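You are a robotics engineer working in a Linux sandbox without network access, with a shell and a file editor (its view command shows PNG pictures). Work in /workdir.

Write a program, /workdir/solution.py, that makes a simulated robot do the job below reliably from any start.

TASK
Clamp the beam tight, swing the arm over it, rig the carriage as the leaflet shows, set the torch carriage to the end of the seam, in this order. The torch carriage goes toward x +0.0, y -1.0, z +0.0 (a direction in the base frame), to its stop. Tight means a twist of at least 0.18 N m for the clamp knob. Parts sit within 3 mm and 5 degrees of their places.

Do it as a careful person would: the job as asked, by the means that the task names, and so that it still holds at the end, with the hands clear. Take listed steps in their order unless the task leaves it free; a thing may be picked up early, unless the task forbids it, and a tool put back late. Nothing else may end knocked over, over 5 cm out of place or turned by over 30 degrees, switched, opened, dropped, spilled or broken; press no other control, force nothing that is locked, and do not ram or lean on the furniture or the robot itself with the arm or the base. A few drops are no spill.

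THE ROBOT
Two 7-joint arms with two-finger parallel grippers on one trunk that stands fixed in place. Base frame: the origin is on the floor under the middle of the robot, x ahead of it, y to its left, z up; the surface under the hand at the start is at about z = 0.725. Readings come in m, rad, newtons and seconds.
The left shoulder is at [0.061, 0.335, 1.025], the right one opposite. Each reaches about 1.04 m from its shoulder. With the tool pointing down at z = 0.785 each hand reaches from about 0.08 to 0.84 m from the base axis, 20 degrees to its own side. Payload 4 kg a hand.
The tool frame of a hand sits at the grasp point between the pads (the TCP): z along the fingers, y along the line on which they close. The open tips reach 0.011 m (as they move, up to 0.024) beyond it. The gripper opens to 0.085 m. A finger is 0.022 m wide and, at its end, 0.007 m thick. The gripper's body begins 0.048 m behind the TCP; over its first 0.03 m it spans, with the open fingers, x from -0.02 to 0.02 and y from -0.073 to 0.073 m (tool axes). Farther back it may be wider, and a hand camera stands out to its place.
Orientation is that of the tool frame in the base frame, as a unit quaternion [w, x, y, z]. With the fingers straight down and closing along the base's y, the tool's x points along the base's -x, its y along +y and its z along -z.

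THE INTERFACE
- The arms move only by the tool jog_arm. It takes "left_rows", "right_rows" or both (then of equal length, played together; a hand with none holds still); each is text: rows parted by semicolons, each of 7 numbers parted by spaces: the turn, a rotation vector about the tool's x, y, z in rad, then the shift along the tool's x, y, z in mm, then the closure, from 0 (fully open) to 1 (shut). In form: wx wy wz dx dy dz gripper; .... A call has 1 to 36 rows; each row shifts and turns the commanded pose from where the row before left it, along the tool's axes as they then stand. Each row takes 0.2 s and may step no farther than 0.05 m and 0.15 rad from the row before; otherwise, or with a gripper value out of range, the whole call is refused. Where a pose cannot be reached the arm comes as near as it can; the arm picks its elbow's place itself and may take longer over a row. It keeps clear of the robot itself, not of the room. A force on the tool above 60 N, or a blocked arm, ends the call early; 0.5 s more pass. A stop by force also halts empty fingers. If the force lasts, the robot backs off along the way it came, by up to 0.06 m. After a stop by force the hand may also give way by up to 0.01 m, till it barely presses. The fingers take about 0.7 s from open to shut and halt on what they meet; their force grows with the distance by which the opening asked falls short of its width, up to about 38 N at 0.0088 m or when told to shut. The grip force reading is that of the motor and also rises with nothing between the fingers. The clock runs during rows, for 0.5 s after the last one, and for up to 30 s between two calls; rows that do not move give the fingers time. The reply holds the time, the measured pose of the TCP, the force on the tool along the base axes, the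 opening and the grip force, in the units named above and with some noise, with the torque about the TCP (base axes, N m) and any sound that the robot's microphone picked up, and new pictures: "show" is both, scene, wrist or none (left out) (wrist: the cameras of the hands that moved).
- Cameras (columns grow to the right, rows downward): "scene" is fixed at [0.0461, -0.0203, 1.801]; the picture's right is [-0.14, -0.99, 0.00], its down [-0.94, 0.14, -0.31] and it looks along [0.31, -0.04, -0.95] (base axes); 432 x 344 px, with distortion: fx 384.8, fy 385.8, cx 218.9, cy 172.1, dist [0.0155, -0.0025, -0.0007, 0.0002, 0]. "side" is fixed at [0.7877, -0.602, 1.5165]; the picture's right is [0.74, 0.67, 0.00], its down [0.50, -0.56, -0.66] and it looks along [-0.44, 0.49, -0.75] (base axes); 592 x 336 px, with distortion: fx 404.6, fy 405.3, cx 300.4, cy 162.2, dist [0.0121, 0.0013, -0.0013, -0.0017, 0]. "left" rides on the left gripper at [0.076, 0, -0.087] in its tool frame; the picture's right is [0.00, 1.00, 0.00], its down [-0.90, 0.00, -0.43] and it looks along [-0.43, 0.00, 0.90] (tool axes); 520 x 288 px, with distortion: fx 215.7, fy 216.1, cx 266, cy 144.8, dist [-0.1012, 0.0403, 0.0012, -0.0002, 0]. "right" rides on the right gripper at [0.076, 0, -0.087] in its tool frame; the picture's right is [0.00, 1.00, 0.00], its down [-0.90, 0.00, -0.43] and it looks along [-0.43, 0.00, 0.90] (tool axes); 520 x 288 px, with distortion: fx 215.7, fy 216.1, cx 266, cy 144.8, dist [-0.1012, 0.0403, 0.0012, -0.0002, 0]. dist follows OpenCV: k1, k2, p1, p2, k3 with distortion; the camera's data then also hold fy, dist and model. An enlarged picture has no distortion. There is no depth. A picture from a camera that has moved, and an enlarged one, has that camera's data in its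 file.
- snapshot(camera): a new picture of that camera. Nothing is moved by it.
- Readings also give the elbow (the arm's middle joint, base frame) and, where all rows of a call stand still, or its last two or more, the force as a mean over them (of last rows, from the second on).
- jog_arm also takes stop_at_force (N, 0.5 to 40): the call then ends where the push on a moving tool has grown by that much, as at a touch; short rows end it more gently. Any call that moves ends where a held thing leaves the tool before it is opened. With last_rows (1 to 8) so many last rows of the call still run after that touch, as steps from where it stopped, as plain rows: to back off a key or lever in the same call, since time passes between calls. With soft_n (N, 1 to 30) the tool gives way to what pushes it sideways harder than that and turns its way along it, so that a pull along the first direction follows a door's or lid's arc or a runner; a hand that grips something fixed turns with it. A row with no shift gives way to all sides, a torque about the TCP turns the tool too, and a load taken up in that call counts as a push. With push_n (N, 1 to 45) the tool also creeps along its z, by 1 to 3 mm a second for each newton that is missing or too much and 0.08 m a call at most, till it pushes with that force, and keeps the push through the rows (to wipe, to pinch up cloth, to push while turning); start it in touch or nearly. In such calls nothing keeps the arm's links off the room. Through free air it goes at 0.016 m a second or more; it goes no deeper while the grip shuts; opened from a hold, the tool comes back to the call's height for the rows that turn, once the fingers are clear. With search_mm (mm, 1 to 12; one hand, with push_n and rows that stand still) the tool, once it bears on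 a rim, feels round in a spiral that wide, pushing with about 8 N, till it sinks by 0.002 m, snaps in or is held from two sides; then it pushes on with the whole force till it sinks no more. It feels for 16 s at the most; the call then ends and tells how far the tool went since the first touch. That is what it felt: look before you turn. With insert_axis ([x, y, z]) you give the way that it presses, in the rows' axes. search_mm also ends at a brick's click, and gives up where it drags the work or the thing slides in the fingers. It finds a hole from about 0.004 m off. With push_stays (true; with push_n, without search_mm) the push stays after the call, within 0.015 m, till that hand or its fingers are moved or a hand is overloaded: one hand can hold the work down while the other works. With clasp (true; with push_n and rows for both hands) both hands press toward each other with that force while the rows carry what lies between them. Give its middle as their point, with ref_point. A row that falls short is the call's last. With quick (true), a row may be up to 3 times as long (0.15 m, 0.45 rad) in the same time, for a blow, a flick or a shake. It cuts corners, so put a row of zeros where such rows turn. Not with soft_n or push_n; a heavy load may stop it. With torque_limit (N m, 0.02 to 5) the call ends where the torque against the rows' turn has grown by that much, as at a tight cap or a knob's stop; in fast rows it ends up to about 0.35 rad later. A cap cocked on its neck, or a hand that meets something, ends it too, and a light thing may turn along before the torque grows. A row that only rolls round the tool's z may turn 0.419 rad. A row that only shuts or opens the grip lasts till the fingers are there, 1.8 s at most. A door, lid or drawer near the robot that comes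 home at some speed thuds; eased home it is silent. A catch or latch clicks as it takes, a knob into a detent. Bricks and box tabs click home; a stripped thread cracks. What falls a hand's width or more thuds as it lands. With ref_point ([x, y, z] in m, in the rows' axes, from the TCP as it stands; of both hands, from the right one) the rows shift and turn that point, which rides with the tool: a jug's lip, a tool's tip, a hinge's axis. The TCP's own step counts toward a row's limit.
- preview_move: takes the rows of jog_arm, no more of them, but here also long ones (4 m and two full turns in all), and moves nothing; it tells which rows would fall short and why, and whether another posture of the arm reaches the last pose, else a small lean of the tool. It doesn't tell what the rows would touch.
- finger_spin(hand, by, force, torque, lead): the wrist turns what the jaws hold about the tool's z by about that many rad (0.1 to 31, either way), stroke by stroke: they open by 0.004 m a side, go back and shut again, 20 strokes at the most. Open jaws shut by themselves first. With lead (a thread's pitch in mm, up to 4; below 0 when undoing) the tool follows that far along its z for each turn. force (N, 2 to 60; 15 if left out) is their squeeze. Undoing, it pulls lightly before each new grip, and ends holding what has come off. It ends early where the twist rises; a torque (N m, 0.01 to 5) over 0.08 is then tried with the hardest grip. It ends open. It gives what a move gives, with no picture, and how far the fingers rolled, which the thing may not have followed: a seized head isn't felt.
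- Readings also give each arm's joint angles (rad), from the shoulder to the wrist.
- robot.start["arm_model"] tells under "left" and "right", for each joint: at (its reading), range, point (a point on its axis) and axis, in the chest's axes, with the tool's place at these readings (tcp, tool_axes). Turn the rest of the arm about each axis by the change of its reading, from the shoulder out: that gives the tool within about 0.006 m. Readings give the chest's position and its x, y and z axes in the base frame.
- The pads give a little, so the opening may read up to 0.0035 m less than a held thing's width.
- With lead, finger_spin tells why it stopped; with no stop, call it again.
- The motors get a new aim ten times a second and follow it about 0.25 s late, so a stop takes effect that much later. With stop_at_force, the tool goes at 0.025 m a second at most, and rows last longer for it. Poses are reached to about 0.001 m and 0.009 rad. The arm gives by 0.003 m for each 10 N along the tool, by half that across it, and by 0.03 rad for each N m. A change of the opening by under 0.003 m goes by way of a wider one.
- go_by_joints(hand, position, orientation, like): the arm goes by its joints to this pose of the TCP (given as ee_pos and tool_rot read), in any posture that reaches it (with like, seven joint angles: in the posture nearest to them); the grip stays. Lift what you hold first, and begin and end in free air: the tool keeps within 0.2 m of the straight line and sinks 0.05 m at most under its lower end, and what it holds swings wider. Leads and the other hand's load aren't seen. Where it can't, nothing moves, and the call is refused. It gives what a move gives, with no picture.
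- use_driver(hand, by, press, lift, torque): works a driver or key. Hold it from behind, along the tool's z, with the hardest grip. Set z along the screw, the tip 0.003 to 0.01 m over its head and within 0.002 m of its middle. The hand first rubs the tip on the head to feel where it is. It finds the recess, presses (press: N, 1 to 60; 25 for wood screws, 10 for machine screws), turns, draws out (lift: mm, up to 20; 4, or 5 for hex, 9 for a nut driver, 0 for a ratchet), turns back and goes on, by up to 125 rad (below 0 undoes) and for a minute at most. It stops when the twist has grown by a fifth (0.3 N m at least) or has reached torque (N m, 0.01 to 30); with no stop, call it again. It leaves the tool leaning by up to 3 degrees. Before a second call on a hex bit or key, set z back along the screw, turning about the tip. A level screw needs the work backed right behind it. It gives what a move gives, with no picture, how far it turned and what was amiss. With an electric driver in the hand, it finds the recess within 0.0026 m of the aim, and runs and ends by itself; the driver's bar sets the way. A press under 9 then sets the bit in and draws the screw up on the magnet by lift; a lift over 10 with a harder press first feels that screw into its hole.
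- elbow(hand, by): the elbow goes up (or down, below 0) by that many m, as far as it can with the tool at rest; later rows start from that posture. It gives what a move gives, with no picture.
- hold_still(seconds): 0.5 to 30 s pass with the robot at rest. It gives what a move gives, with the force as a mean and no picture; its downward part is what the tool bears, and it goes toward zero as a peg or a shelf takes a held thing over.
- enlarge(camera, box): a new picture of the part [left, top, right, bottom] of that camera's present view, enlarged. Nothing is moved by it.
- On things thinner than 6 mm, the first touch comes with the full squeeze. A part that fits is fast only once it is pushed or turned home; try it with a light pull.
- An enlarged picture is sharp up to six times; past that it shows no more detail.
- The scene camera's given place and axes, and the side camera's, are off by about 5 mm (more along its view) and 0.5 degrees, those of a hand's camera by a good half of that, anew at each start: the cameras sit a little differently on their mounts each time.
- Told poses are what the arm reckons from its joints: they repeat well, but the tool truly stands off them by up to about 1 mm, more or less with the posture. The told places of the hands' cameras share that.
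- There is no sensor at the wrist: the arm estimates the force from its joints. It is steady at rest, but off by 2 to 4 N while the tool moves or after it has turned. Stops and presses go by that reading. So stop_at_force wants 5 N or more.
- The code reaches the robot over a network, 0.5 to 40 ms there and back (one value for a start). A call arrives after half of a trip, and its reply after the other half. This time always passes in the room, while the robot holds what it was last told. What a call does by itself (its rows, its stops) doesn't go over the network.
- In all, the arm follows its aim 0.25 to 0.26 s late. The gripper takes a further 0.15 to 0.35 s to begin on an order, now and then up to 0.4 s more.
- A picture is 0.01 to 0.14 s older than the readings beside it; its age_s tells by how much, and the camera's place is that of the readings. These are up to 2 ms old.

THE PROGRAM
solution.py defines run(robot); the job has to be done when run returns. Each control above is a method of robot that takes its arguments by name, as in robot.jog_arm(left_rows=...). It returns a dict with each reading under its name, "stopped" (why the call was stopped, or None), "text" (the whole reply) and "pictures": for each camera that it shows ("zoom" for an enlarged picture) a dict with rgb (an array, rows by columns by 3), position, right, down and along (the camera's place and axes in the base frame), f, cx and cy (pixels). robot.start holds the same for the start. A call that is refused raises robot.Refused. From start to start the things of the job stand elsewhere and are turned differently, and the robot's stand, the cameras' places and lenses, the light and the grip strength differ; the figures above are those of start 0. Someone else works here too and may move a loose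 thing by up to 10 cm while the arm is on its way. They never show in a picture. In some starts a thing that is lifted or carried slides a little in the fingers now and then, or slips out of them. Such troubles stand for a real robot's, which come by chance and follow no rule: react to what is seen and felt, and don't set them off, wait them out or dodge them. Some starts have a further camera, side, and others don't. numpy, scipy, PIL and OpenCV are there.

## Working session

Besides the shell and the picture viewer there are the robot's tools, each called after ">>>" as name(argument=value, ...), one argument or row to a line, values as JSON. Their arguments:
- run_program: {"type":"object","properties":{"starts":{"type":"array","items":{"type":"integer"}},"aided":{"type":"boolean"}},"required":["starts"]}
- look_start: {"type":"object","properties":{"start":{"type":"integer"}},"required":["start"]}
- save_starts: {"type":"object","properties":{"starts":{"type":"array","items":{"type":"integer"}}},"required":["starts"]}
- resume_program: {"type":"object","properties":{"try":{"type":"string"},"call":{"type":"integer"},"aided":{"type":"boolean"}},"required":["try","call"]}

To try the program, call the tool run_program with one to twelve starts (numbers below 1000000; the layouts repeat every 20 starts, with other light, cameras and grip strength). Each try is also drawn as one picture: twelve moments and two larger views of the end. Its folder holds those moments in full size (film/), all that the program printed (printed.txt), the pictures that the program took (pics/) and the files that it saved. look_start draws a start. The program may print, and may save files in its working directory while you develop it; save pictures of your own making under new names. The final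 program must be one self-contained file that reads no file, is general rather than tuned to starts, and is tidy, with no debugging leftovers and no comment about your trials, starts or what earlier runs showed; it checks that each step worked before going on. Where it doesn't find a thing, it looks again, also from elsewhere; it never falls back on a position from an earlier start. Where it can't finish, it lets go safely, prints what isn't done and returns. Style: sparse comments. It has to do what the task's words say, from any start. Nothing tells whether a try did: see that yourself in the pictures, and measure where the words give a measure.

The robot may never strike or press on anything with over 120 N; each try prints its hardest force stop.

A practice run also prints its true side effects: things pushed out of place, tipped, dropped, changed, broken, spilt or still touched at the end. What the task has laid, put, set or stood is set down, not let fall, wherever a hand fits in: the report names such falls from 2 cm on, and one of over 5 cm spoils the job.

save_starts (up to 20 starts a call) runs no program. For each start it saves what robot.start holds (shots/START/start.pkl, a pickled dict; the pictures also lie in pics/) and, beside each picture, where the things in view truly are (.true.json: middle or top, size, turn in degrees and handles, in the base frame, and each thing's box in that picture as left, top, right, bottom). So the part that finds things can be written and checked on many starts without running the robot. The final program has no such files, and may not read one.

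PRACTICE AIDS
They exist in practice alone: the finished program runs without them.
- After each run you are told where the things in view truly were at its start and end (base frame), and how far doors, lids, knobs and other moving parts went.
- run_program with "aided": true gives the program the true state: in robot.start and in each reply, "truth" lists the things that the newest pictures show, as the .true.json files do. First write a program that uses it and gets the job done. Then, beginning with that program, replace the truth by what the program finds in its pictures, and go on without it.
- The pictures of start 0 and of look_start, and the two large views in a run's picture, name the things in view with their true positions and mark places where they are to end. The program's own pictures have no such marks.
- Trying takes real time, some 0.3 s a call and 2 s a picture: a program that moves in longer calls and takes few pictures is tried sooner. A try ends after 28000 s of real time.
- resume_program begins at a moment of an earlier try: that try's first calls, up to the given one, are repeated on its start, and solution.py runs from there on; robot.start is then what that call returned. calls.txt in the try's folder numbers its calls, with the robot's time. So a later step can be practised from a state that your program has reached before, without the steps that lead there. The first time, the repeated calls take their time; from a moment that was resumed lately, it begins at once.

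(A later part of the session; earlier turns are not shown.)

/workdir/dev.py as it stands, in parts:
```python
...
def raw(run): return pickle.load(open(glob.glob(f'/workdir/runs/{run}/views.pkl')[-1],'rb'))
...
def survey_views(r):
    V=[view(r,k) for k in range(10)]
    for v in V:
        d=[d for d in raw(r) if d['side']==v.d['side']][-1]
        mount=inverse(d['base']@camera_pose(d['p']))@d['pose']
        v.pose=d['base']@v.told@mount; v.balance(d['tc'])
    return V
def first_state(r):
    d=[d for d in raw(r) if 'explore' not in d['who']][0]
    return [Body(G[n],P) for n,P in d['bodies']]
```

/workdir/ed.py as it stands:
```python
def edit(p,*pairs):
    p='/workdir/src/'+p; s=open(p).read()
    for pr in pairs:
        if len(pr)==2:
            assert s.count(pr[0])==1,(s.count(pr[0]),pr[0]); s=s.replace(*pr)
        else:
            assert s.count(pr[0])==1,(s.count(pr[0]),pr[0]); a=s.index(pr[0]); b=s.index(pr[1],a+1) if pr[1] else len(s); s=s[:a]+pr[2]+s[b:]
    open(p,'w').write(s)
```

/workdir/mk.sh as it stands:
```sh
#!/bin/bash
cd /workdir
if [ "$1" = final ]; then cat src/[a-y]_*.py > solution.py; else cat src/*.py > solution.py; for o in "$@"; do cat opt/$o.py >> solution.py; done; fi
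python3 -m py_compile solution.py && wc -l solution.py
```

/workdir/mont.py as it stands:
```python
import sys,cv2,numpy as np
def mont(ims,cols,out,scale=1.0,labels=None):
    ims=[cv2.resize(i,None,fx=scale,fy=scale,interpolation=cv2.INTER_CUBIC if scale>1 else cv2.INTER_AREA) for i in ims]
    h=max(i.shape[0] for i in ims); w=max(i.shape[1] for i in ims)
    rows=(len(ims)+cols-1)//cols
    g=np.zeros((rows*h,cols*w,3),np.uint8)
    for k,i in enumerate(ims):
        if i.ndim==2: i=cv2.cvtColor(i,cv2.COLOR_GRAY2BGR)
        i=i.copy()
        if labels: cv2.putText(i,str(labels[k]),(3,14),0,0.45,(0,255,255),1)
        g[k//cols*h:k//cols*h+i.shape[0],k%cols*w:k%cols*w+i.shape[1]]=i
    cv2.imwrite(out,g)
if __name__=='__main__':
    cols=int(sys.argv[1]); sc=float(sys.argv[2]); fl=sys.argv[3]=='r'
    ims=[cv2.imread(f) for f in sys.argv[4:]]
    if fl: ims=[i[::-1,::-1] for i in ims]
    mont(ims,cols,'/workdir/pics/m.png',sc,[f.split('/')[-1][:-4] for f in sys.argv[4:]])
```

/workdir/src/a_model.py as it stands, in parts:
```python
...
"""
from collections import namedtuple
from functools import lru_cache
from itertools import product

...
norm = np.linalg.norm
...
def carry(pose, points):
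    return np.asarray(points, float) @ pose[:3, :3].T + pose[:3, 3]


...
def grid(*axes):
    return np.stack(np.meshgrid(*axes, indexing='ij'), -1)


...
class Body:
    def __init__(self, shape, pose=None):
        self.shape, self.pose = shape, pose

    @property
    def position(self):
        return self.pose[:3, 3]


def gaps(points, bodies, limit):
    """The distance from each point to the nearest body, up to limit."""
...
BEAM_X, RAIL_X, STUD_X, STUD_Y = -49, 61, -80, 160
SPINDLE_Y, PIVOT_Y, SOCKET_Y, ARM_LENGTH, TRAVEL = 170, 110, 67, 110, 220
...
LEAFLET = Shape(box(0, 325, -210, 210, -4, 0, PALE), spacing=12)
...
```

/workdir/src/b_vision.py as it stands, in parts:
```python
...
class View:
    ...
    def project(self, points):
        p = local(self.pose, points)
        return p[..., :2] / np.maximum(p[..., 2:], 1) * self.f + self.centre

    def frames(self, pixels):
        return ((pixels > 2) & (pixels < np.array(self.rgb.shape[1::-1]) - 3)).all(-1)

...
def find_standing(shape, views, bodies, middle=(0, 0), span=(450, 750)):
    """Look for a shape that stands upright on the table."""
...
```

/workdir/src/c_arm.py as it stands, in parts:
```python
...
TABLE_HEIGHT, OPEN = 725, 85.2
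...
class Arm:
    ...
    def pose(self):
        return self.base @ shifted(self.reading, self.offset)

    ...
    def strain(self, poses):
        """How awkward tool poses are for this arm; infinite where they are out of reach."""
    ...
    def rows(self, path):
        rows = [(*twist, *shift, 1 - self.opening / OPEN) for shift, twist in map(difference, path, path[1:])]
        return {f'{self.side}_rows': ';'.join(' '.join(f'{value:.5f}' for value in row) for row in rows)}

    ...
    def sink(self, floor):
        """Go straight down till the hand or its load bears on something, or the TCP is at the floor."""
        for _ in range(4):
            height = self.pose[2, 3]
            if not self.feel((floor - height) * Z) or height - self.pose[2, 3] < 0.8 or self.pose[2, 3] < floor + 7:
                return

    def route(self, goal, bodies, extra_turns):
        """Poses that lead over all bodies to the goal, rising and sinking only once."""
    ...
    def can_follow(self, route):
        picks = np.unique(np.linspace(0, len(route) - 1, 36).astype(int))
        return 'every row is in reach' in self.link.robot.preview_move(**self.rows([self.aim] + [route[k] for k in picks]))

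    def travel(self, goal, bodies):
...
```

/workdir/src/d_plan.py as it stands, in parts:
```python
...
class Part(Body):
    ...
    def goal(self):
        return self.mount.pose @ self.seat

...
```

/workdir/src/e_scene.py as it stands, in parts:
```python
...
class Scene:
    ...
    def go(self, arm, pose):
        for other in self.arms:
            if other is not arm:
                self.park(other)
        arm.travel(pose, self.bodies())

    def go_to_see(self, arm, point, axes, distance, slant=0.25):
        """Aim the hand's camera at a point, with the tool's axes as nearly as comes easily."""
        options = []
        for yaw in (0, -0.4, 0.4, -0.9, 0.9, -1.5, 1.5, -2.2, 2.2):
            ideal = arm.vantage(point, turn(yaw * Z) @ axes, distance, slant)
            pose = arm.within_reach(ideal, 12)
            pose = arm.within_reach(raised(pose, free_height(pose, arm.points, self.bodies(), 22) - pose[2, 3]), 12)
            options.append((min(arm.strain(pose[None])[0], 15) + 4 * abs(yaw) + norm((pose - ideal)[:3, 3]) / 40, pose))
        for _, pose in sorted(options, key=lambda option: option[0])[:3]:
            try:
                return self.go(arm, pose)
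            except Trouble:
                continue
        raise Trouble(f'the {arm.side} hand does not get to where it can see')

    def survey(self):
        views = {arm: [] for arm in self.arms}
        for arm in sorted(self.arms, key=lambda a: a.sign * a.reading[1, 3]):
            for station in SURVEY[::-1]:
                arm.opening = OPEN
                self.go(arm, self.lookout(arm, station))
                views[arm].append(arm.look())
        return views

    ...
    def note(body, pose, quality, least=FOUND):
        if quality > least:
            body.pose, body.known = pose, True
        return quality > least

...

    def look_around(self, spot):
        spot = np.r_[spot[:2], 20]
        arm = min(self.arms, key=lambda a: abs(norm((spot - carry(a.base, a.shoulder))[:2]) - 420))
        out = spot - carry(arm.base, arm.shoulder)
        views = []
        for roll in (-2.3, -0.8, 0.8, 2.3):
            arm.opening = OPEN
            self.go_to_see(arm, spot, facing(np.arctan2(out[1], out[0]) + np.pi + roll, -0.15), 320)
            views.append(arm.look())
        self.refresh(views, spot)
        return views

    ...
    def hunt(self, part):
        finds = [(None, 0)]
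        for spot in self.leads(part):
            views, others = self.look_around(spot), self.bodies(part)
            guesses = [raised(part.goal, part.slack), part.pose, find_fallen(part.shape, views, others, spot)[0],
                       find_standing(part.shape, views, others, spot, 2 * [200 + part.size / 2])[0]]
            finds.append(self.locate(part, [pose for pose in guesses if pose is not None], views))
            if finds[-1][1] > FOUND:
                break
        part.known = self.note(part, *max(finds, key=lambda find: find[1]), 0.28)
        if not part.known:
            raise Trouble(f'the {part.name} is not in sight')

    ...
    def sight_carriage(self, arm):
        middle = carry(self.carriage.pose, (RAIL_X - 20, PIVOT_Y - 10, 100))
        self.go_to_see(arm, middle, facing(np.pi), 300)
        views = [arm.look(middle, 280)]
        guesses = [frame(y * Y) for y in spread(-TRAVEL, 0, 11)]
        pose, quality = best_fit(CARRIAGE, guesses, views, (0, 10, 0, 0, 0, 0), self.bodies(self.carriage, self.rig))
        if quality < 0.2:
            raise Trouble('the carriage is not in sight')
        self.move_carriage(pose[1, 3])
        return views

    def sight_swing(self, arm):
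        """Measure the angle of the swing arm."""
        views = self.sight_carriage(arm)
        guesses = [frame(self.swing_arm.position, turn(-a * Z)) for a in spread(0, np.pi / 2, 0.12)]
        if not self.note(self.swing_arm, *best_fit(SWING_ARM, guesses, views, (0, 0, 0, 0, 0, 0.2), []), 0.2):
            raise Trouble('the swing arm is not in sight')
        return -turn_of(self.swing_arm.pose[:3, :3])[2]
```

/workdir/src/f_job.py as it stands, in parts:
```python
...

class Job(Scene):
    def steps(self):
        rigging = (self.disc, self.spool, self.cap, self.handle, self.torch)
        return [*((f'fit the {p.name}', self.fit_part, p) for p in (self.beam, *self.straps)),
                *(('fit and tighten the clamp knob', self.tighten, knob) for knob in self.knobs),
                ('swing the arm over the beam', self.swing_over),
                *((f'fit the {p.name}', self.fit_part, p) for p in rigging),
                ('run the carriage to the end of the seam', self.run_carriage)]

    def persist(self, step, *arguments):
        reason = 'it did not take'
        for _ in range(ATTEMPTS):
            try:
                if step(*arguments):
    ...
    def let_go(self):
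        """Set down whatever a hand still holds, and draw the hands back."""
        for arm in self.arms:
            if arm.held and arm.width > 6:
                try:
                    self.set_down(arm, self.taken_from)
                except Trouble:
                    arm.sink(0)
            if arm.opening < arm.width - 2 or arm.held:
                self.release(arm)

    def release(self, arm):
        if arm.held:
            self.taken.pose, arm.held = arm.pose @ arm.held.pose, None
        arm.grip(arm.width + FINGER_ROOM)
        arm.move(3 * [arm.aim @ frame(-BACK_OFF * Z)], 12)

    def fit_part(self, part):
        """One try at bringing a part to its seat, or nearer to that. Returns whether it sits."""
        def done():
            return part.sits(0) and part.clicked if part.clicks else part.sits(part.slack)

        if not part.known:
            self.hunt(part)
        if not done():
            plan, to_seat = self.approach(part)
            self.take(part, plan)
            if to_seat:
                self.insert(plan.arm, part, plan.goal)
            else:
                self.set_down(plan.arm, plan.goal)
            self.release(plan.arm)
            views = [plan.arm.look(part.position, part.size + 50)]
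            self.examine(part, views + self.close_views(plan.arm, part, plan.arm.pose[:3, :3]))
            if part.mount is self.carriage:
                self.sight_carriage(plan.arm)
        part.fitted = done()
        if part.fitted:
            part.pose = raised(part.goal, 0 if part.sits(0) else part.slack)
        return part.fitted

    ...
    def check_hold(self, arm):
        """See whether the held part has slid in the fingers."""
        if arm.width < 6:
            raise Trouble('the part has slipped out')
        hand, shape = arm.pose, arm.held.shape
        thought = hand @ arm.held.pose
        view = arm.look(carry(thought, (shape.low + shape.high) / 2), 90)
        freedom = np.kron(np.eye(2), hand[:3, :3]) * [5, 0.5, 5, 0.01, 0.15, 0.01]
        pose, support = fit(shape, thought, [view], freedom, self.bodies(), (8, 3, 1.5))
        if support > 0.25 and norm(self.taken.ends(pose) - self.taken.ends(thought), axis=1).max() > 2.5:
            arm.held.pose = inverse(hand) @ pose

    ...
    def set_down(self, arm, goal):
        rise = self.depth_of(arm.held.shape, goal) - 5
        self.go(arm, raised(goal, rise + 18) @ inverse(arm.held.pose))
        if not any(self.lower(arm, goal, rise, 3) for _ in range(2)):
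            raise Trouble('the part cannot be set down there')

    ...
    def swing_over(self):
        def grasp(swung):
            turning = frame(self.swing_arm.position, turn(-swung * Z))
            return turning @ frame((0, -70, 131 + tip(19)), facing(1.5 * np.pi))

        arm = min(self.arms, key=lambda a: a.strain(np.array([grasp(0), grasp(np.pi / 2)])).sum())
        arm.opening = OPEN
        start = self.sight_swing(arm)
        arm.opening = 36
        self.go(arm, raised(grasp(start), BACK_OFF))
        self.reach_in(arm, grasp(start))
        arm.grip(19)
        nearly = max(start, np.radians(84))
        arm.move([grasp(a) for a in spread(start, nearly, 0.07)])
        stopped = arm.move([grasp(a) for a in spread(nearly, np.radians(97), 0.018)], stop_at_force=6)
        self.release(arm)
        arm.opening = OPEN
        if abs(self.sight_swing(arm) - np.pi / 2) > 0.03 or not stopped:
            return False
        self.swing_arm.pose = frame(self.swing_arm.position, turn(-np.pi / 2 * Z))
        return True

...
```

View /workdir/runs/020_start137/film.png

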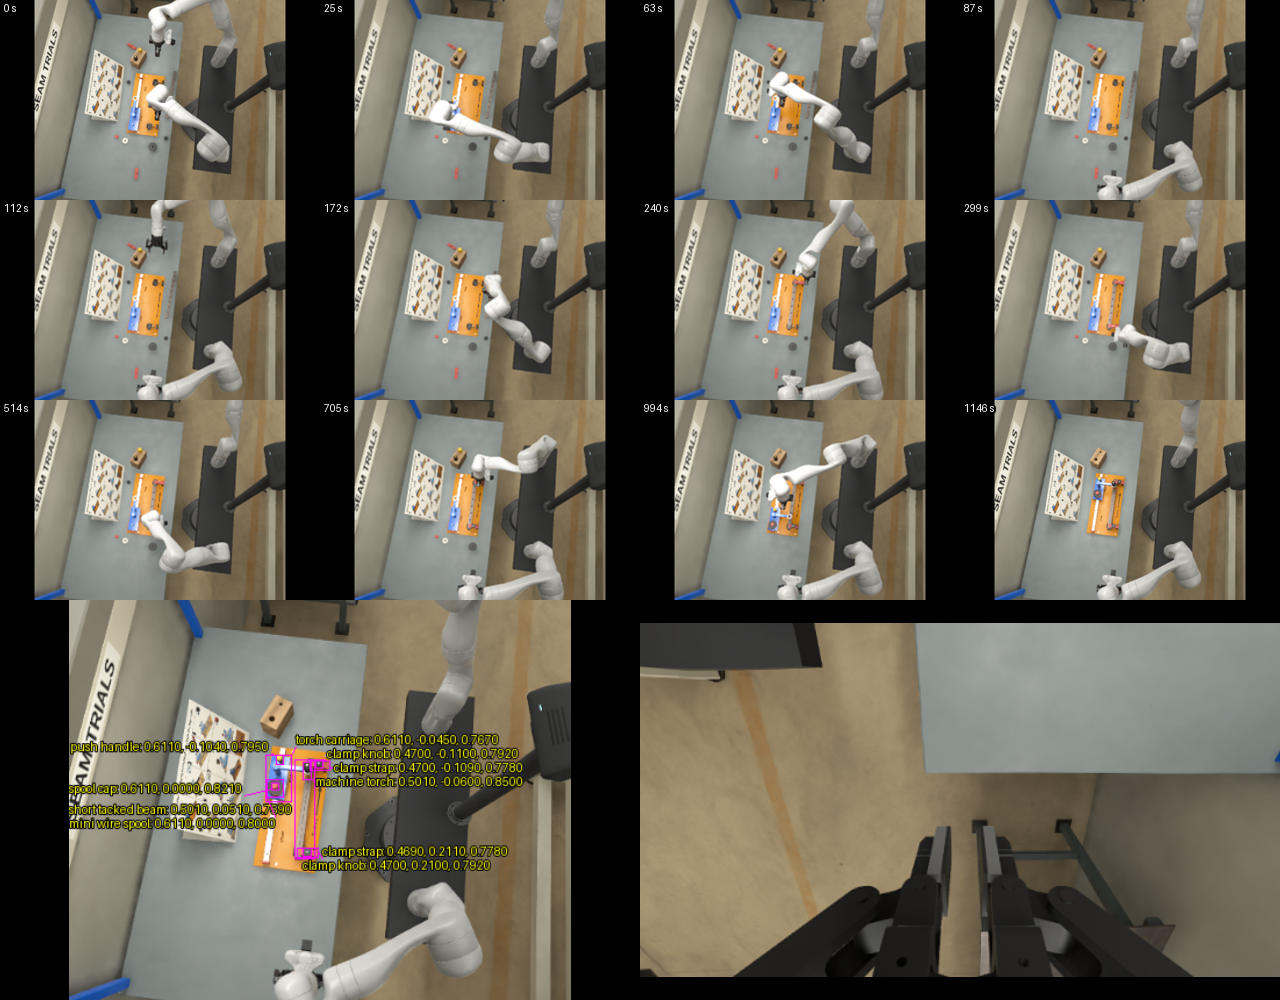

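```bash
cd /workdir && cat dev.py | head -60; ls pics | head -50; ls shots | head -30
```

```text
import os; os.environ['OMP_NUM_THREADS']=os.environ['OPENBLAS_NUM_THREADS']='1'
import numpy as np, cv2, glob, time, pickle, sys
np.set_printoptions(suppress=True,linewidth=220,precision=2)
for f in sorted(glob.glob('/workdir/src/[a-y]_*.py')): exec(compile(open(f).read(),f,'exec'))
from mont import mont
G=globals()
@lru_cache(4)
def raw(run): return pickle.load(open(glob.glob(f'/workdir/runs/{run}/views.pkl')[-1],'rb'))
def view(run,k):
    d=raw(run)[k]; p=dict(d['p']); p['rgb']=cv2.imdecode(p['rgb'],1)[:,:,::-1]
    v=View(p,[Body(fingers(round(d['w'])),d['rider'])]); v.pose=d['pose']; v.d=d; v.raw=p['rgb']
    if d['tc'] is not None: v.balance(d['tc'])
    v.B=[Body(G[n],P) for n,P in d['bodies']]
    return v
def overlay(v,items,scale=2,crop=None,bodies=()):
    im=cv2.resize(np.ascontiguousarray(v.raw[:,:,::-1]),None,fx=scale,fy=scale,interpolation=cv2.INTER_CUBIC)
    im=(255*(im/255)**G.get('GAMMA',0.75)).astype(np.uint8)
    for sh,T in items:
        P=carry(T,sh.outline(local(T,v.eye))[0]); P=P[v.sees(P,bodies)]
        for u in (v.project(P)+.5)*scale-.5: cv2.circle(im,tuple(np.rint(u*8).astype(int)),6,(0,255,0),-1,cv2.LINE_AA,3)
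    if crop:
        c=(v.project(items[0][1][:3,3])+.5)*scale-.5
        im=cv2.getRectSubPix(im,(crop,crop),(float(round(c[0])),float(round(c[1]))))
    return im
def survey_views(r):
    V=[view(r,k) for k in range(10)]
    for v in V:
        d=[d for d in raw(r) if d['side']==v.d['side']][-1]
        mount=inverse(d['base']@camera_pose(d['p']))@d['pose']
        v.pose=d['base']@v.told@mount; v.balance(d['tc'])
    return V
def first_state(r):
    d=[d for d in raw(r) if 'explore' not in d['who']][0]
    return [Body(G[n],P) for n,P in d['bodies']]
m.png
m2.png
scenes.png
0
1
10
11
12
13
14
15
16
17
18
19
2
26
3
4
5
6
7
8
9
```

```bash
cd /workdir && cat > t17.py <<'E'
from dev import *
ims=[]
for r in ['020_start130','020_start131','020_start132','020_start134','020_start135','020_start136','020_start139','020_start142']:
    L=[b for b in first_state(r) if b.shape is LEAFLET][0]
    g=grid(np.linspace(325,0,260),np.linspace(210,-210,336),[0.]).reshape(-1,3)
    P=carry(L.pose,g)
    out=np.zeros((260*336,3),np.uint8); best=np.zeros(260*336)
    for k in range(10):
        v=survey_views(r)[k] if k==0 or True else None
        u=v.project(P); ok=v.frames(u)
        d=v.eye-P; q=ok*(d@L.pose[:3,2])/norm(d,axis=1)**3
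        im=cv2.remap(np.ascontiguousarray(v.raw[:,:,::-1]),u.reshape(260,336,2).astype(np.float32),None,cv2.INTER_CUBIC).reshape(-1,3)
        m=q>best; out[m]=im[m]; best[m]=q[m]
    ims.append(out.reshape(260,336,3))
cv2.imwrite('pics/leaflets.png',np.vstack([np.hstack(ims[:4]),np.hstack(ims[4:])]))
E
python3 t17.py
```

```text
(no output)
```

View /workdir/pics/leaflets.png

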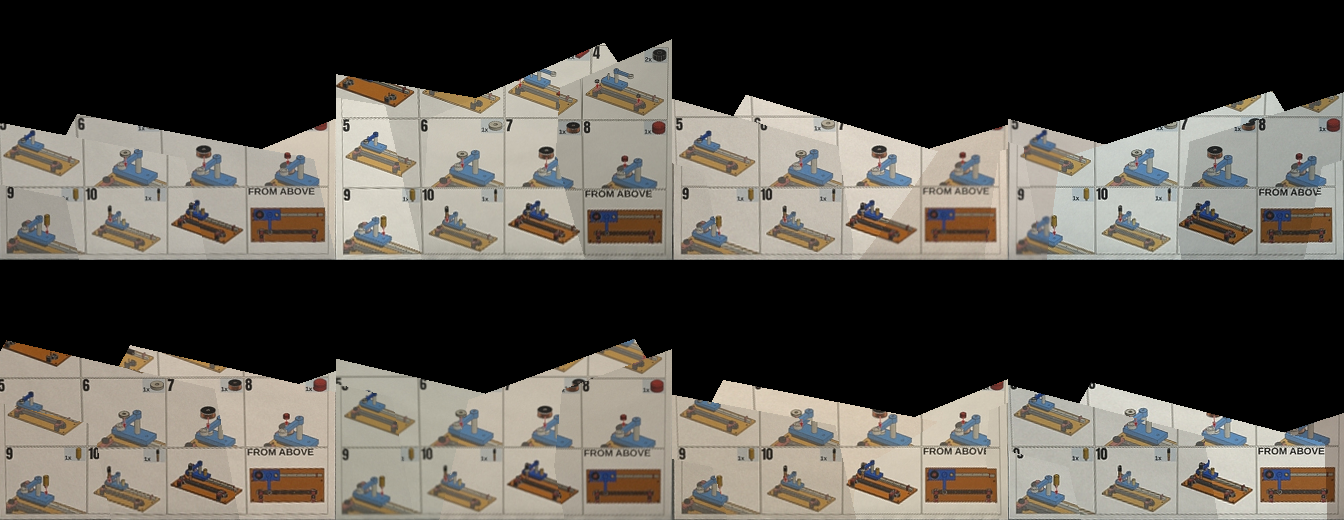

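```bash
cd /workdir && cp -r src src_020 && cat > e1.py <<'E'
from ed import edit
edit('a_model.py',("from collections import namedtuple\n","from collections import namedtuple\nfrom contextlib import suppress\n"))
edit('c_arm.py',
("""    @property
    def points(self):""","""    @property
    def loaded(self):
        return self.held is not None and self.width > 6

    @property
    def points(self):"""),
("""        picks = np.unique(np.linspace(0, len(route) - 1, 36).astype(int))
        return 'every row is in reach' in self.link.robot.preview_move(**self.rows([self.aim] + [route[k] for k in picks]))
""","""        path = [self.aim] + [route[k] for k in np.unique(np.linspace(0, len(route) - 1, 36).astype(int))]
        with suppress(self.link.robot.Refused):
            return 'every row is in reach' in self.link.robot.preview_move(**self.rows(path))
        return False
"""))
edit('e_scene.py',
("""            options.append((min(arm.strain(pose[None])[0], 15) + 4 * abs(yaw) + norm((pose - ideal)[:3, 3]) / 40, pose))
        for _, pose in sorted(options, key=lambda option: option[0])[:3]:
            try:
                return self.go(arm, pose)
            except Trouble:
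                continue
""","""            cost = min(arm.strain(pose[None])[0], 15) + 4 * abs(yaw) + norm((pose - ideal)[:3, 3]) / 40
            options.append((cost, pose))
        for _, pose in sorted(options, key=lambda option: option[0])[:3]:
            with suppress(Trouble):
                return self.go(arm, pose)
"""),
("""    def look_around(self, spot):
        spot = np.r_[spot[:2], 20]
        arm = min(self.arms, key=lambda a: abs(norm((spot - carry(a.base, a.shoulder))[:2]) - 420))
""","""    def arm_for(self, spot):
        return min(self.arms, key=lambda a: abs(norm((spot - carry(a.base, a.shoulder))[:2]) - 420))

    def look_around(self, spot):
        spot = np.r_[spot[:2], 20]
        arm = self.arm_for(spot)
"""),
("""        finds = [(None, 0)]
        for spot""","""        if part.mount is self.carriage:
            self.sight_carriage(self.arm_for(part.goal[:3, 3]))
        finds = [(None, 0)]
        for spot"""),
("""        middle = carry(self.carriage.pose, (RAIL_X - 20, PIVOT_Y - 10, 100))
""","""        middle = carry(self.carriage.pose, (RAIL_X - 20, PIVOT_Y - 10, 100))
        arm.opening = OPEN
"""))
edit('f_job.py',
("""class Job(Scene):
""","""class Job(Scene):
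    def __init__(self, robot):
        super().__init__(robot)
        self.taken = self.taken_from = None

"""),
("""            if arm.held and arm.width > 6:""","""    def release(self""","""            with suppress(Trouble):
                if arm.loaded:
                    self.set_down(arm, self.taken_from)
                    self.release(arm)
            with suppress(Trouble):
                if arm.loaded:
                    arm.sink(0)
            with suppress(Trouble):
                if arm.held or arm.opening < max(1, arm.width - 2):
                    self.release(arm)

"""),
("        if arm.width < 6:\n","        if not arm.loaded:\n"),
("""        arm.opening = OPEN
        start = self.sight_swing(arm)""","""        start = self.sight_swing(arm)"""),
("""        arm.opening = OPEN
        if abs(self.sight_swing""","""        if abs(self.sight_swing"""),
("""        arm.opening = OPEN
        self.sight_carriage(arm)""","""        self.sight_carriage(arm)"""))
E
python3 e1.py && ./mk.sh && awk 'length>120' src/[a-y]*.py; python3 -m pyflakes --version 2>&1 | head -1
```

```text
1609 solution.py
                self.note(body, *find_standing(body.shape, views, others, body.position, 2 * [110 + body.size / 2]), 0.5)
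python3.13: No module named pyflakes
```

```bash
cd /workdir && cat > e2.py <<'E'
from ed import edit
edit('e_scene.py',
("""                self.note(body, *find_standing(body.shape, views, others, body.position, 2 * [110 + body.size / 2]), 0.5)
""","""                span = 2 * [110 + body.size / 2]
                self.note(body, *find_standing(body.shape, views, others, body.position, span), 0.5)
"""),
("""            self.sight_carriage(self.arm_for(part.goal[:3, 3]))
""","""            with suppress(Trouble):
                self.sight_carriage(self.arm_for(part.goal[:3, 3]))
"""))
E
python3 e2.py && ./mk.sh
```

```text
1611 solution.py
```

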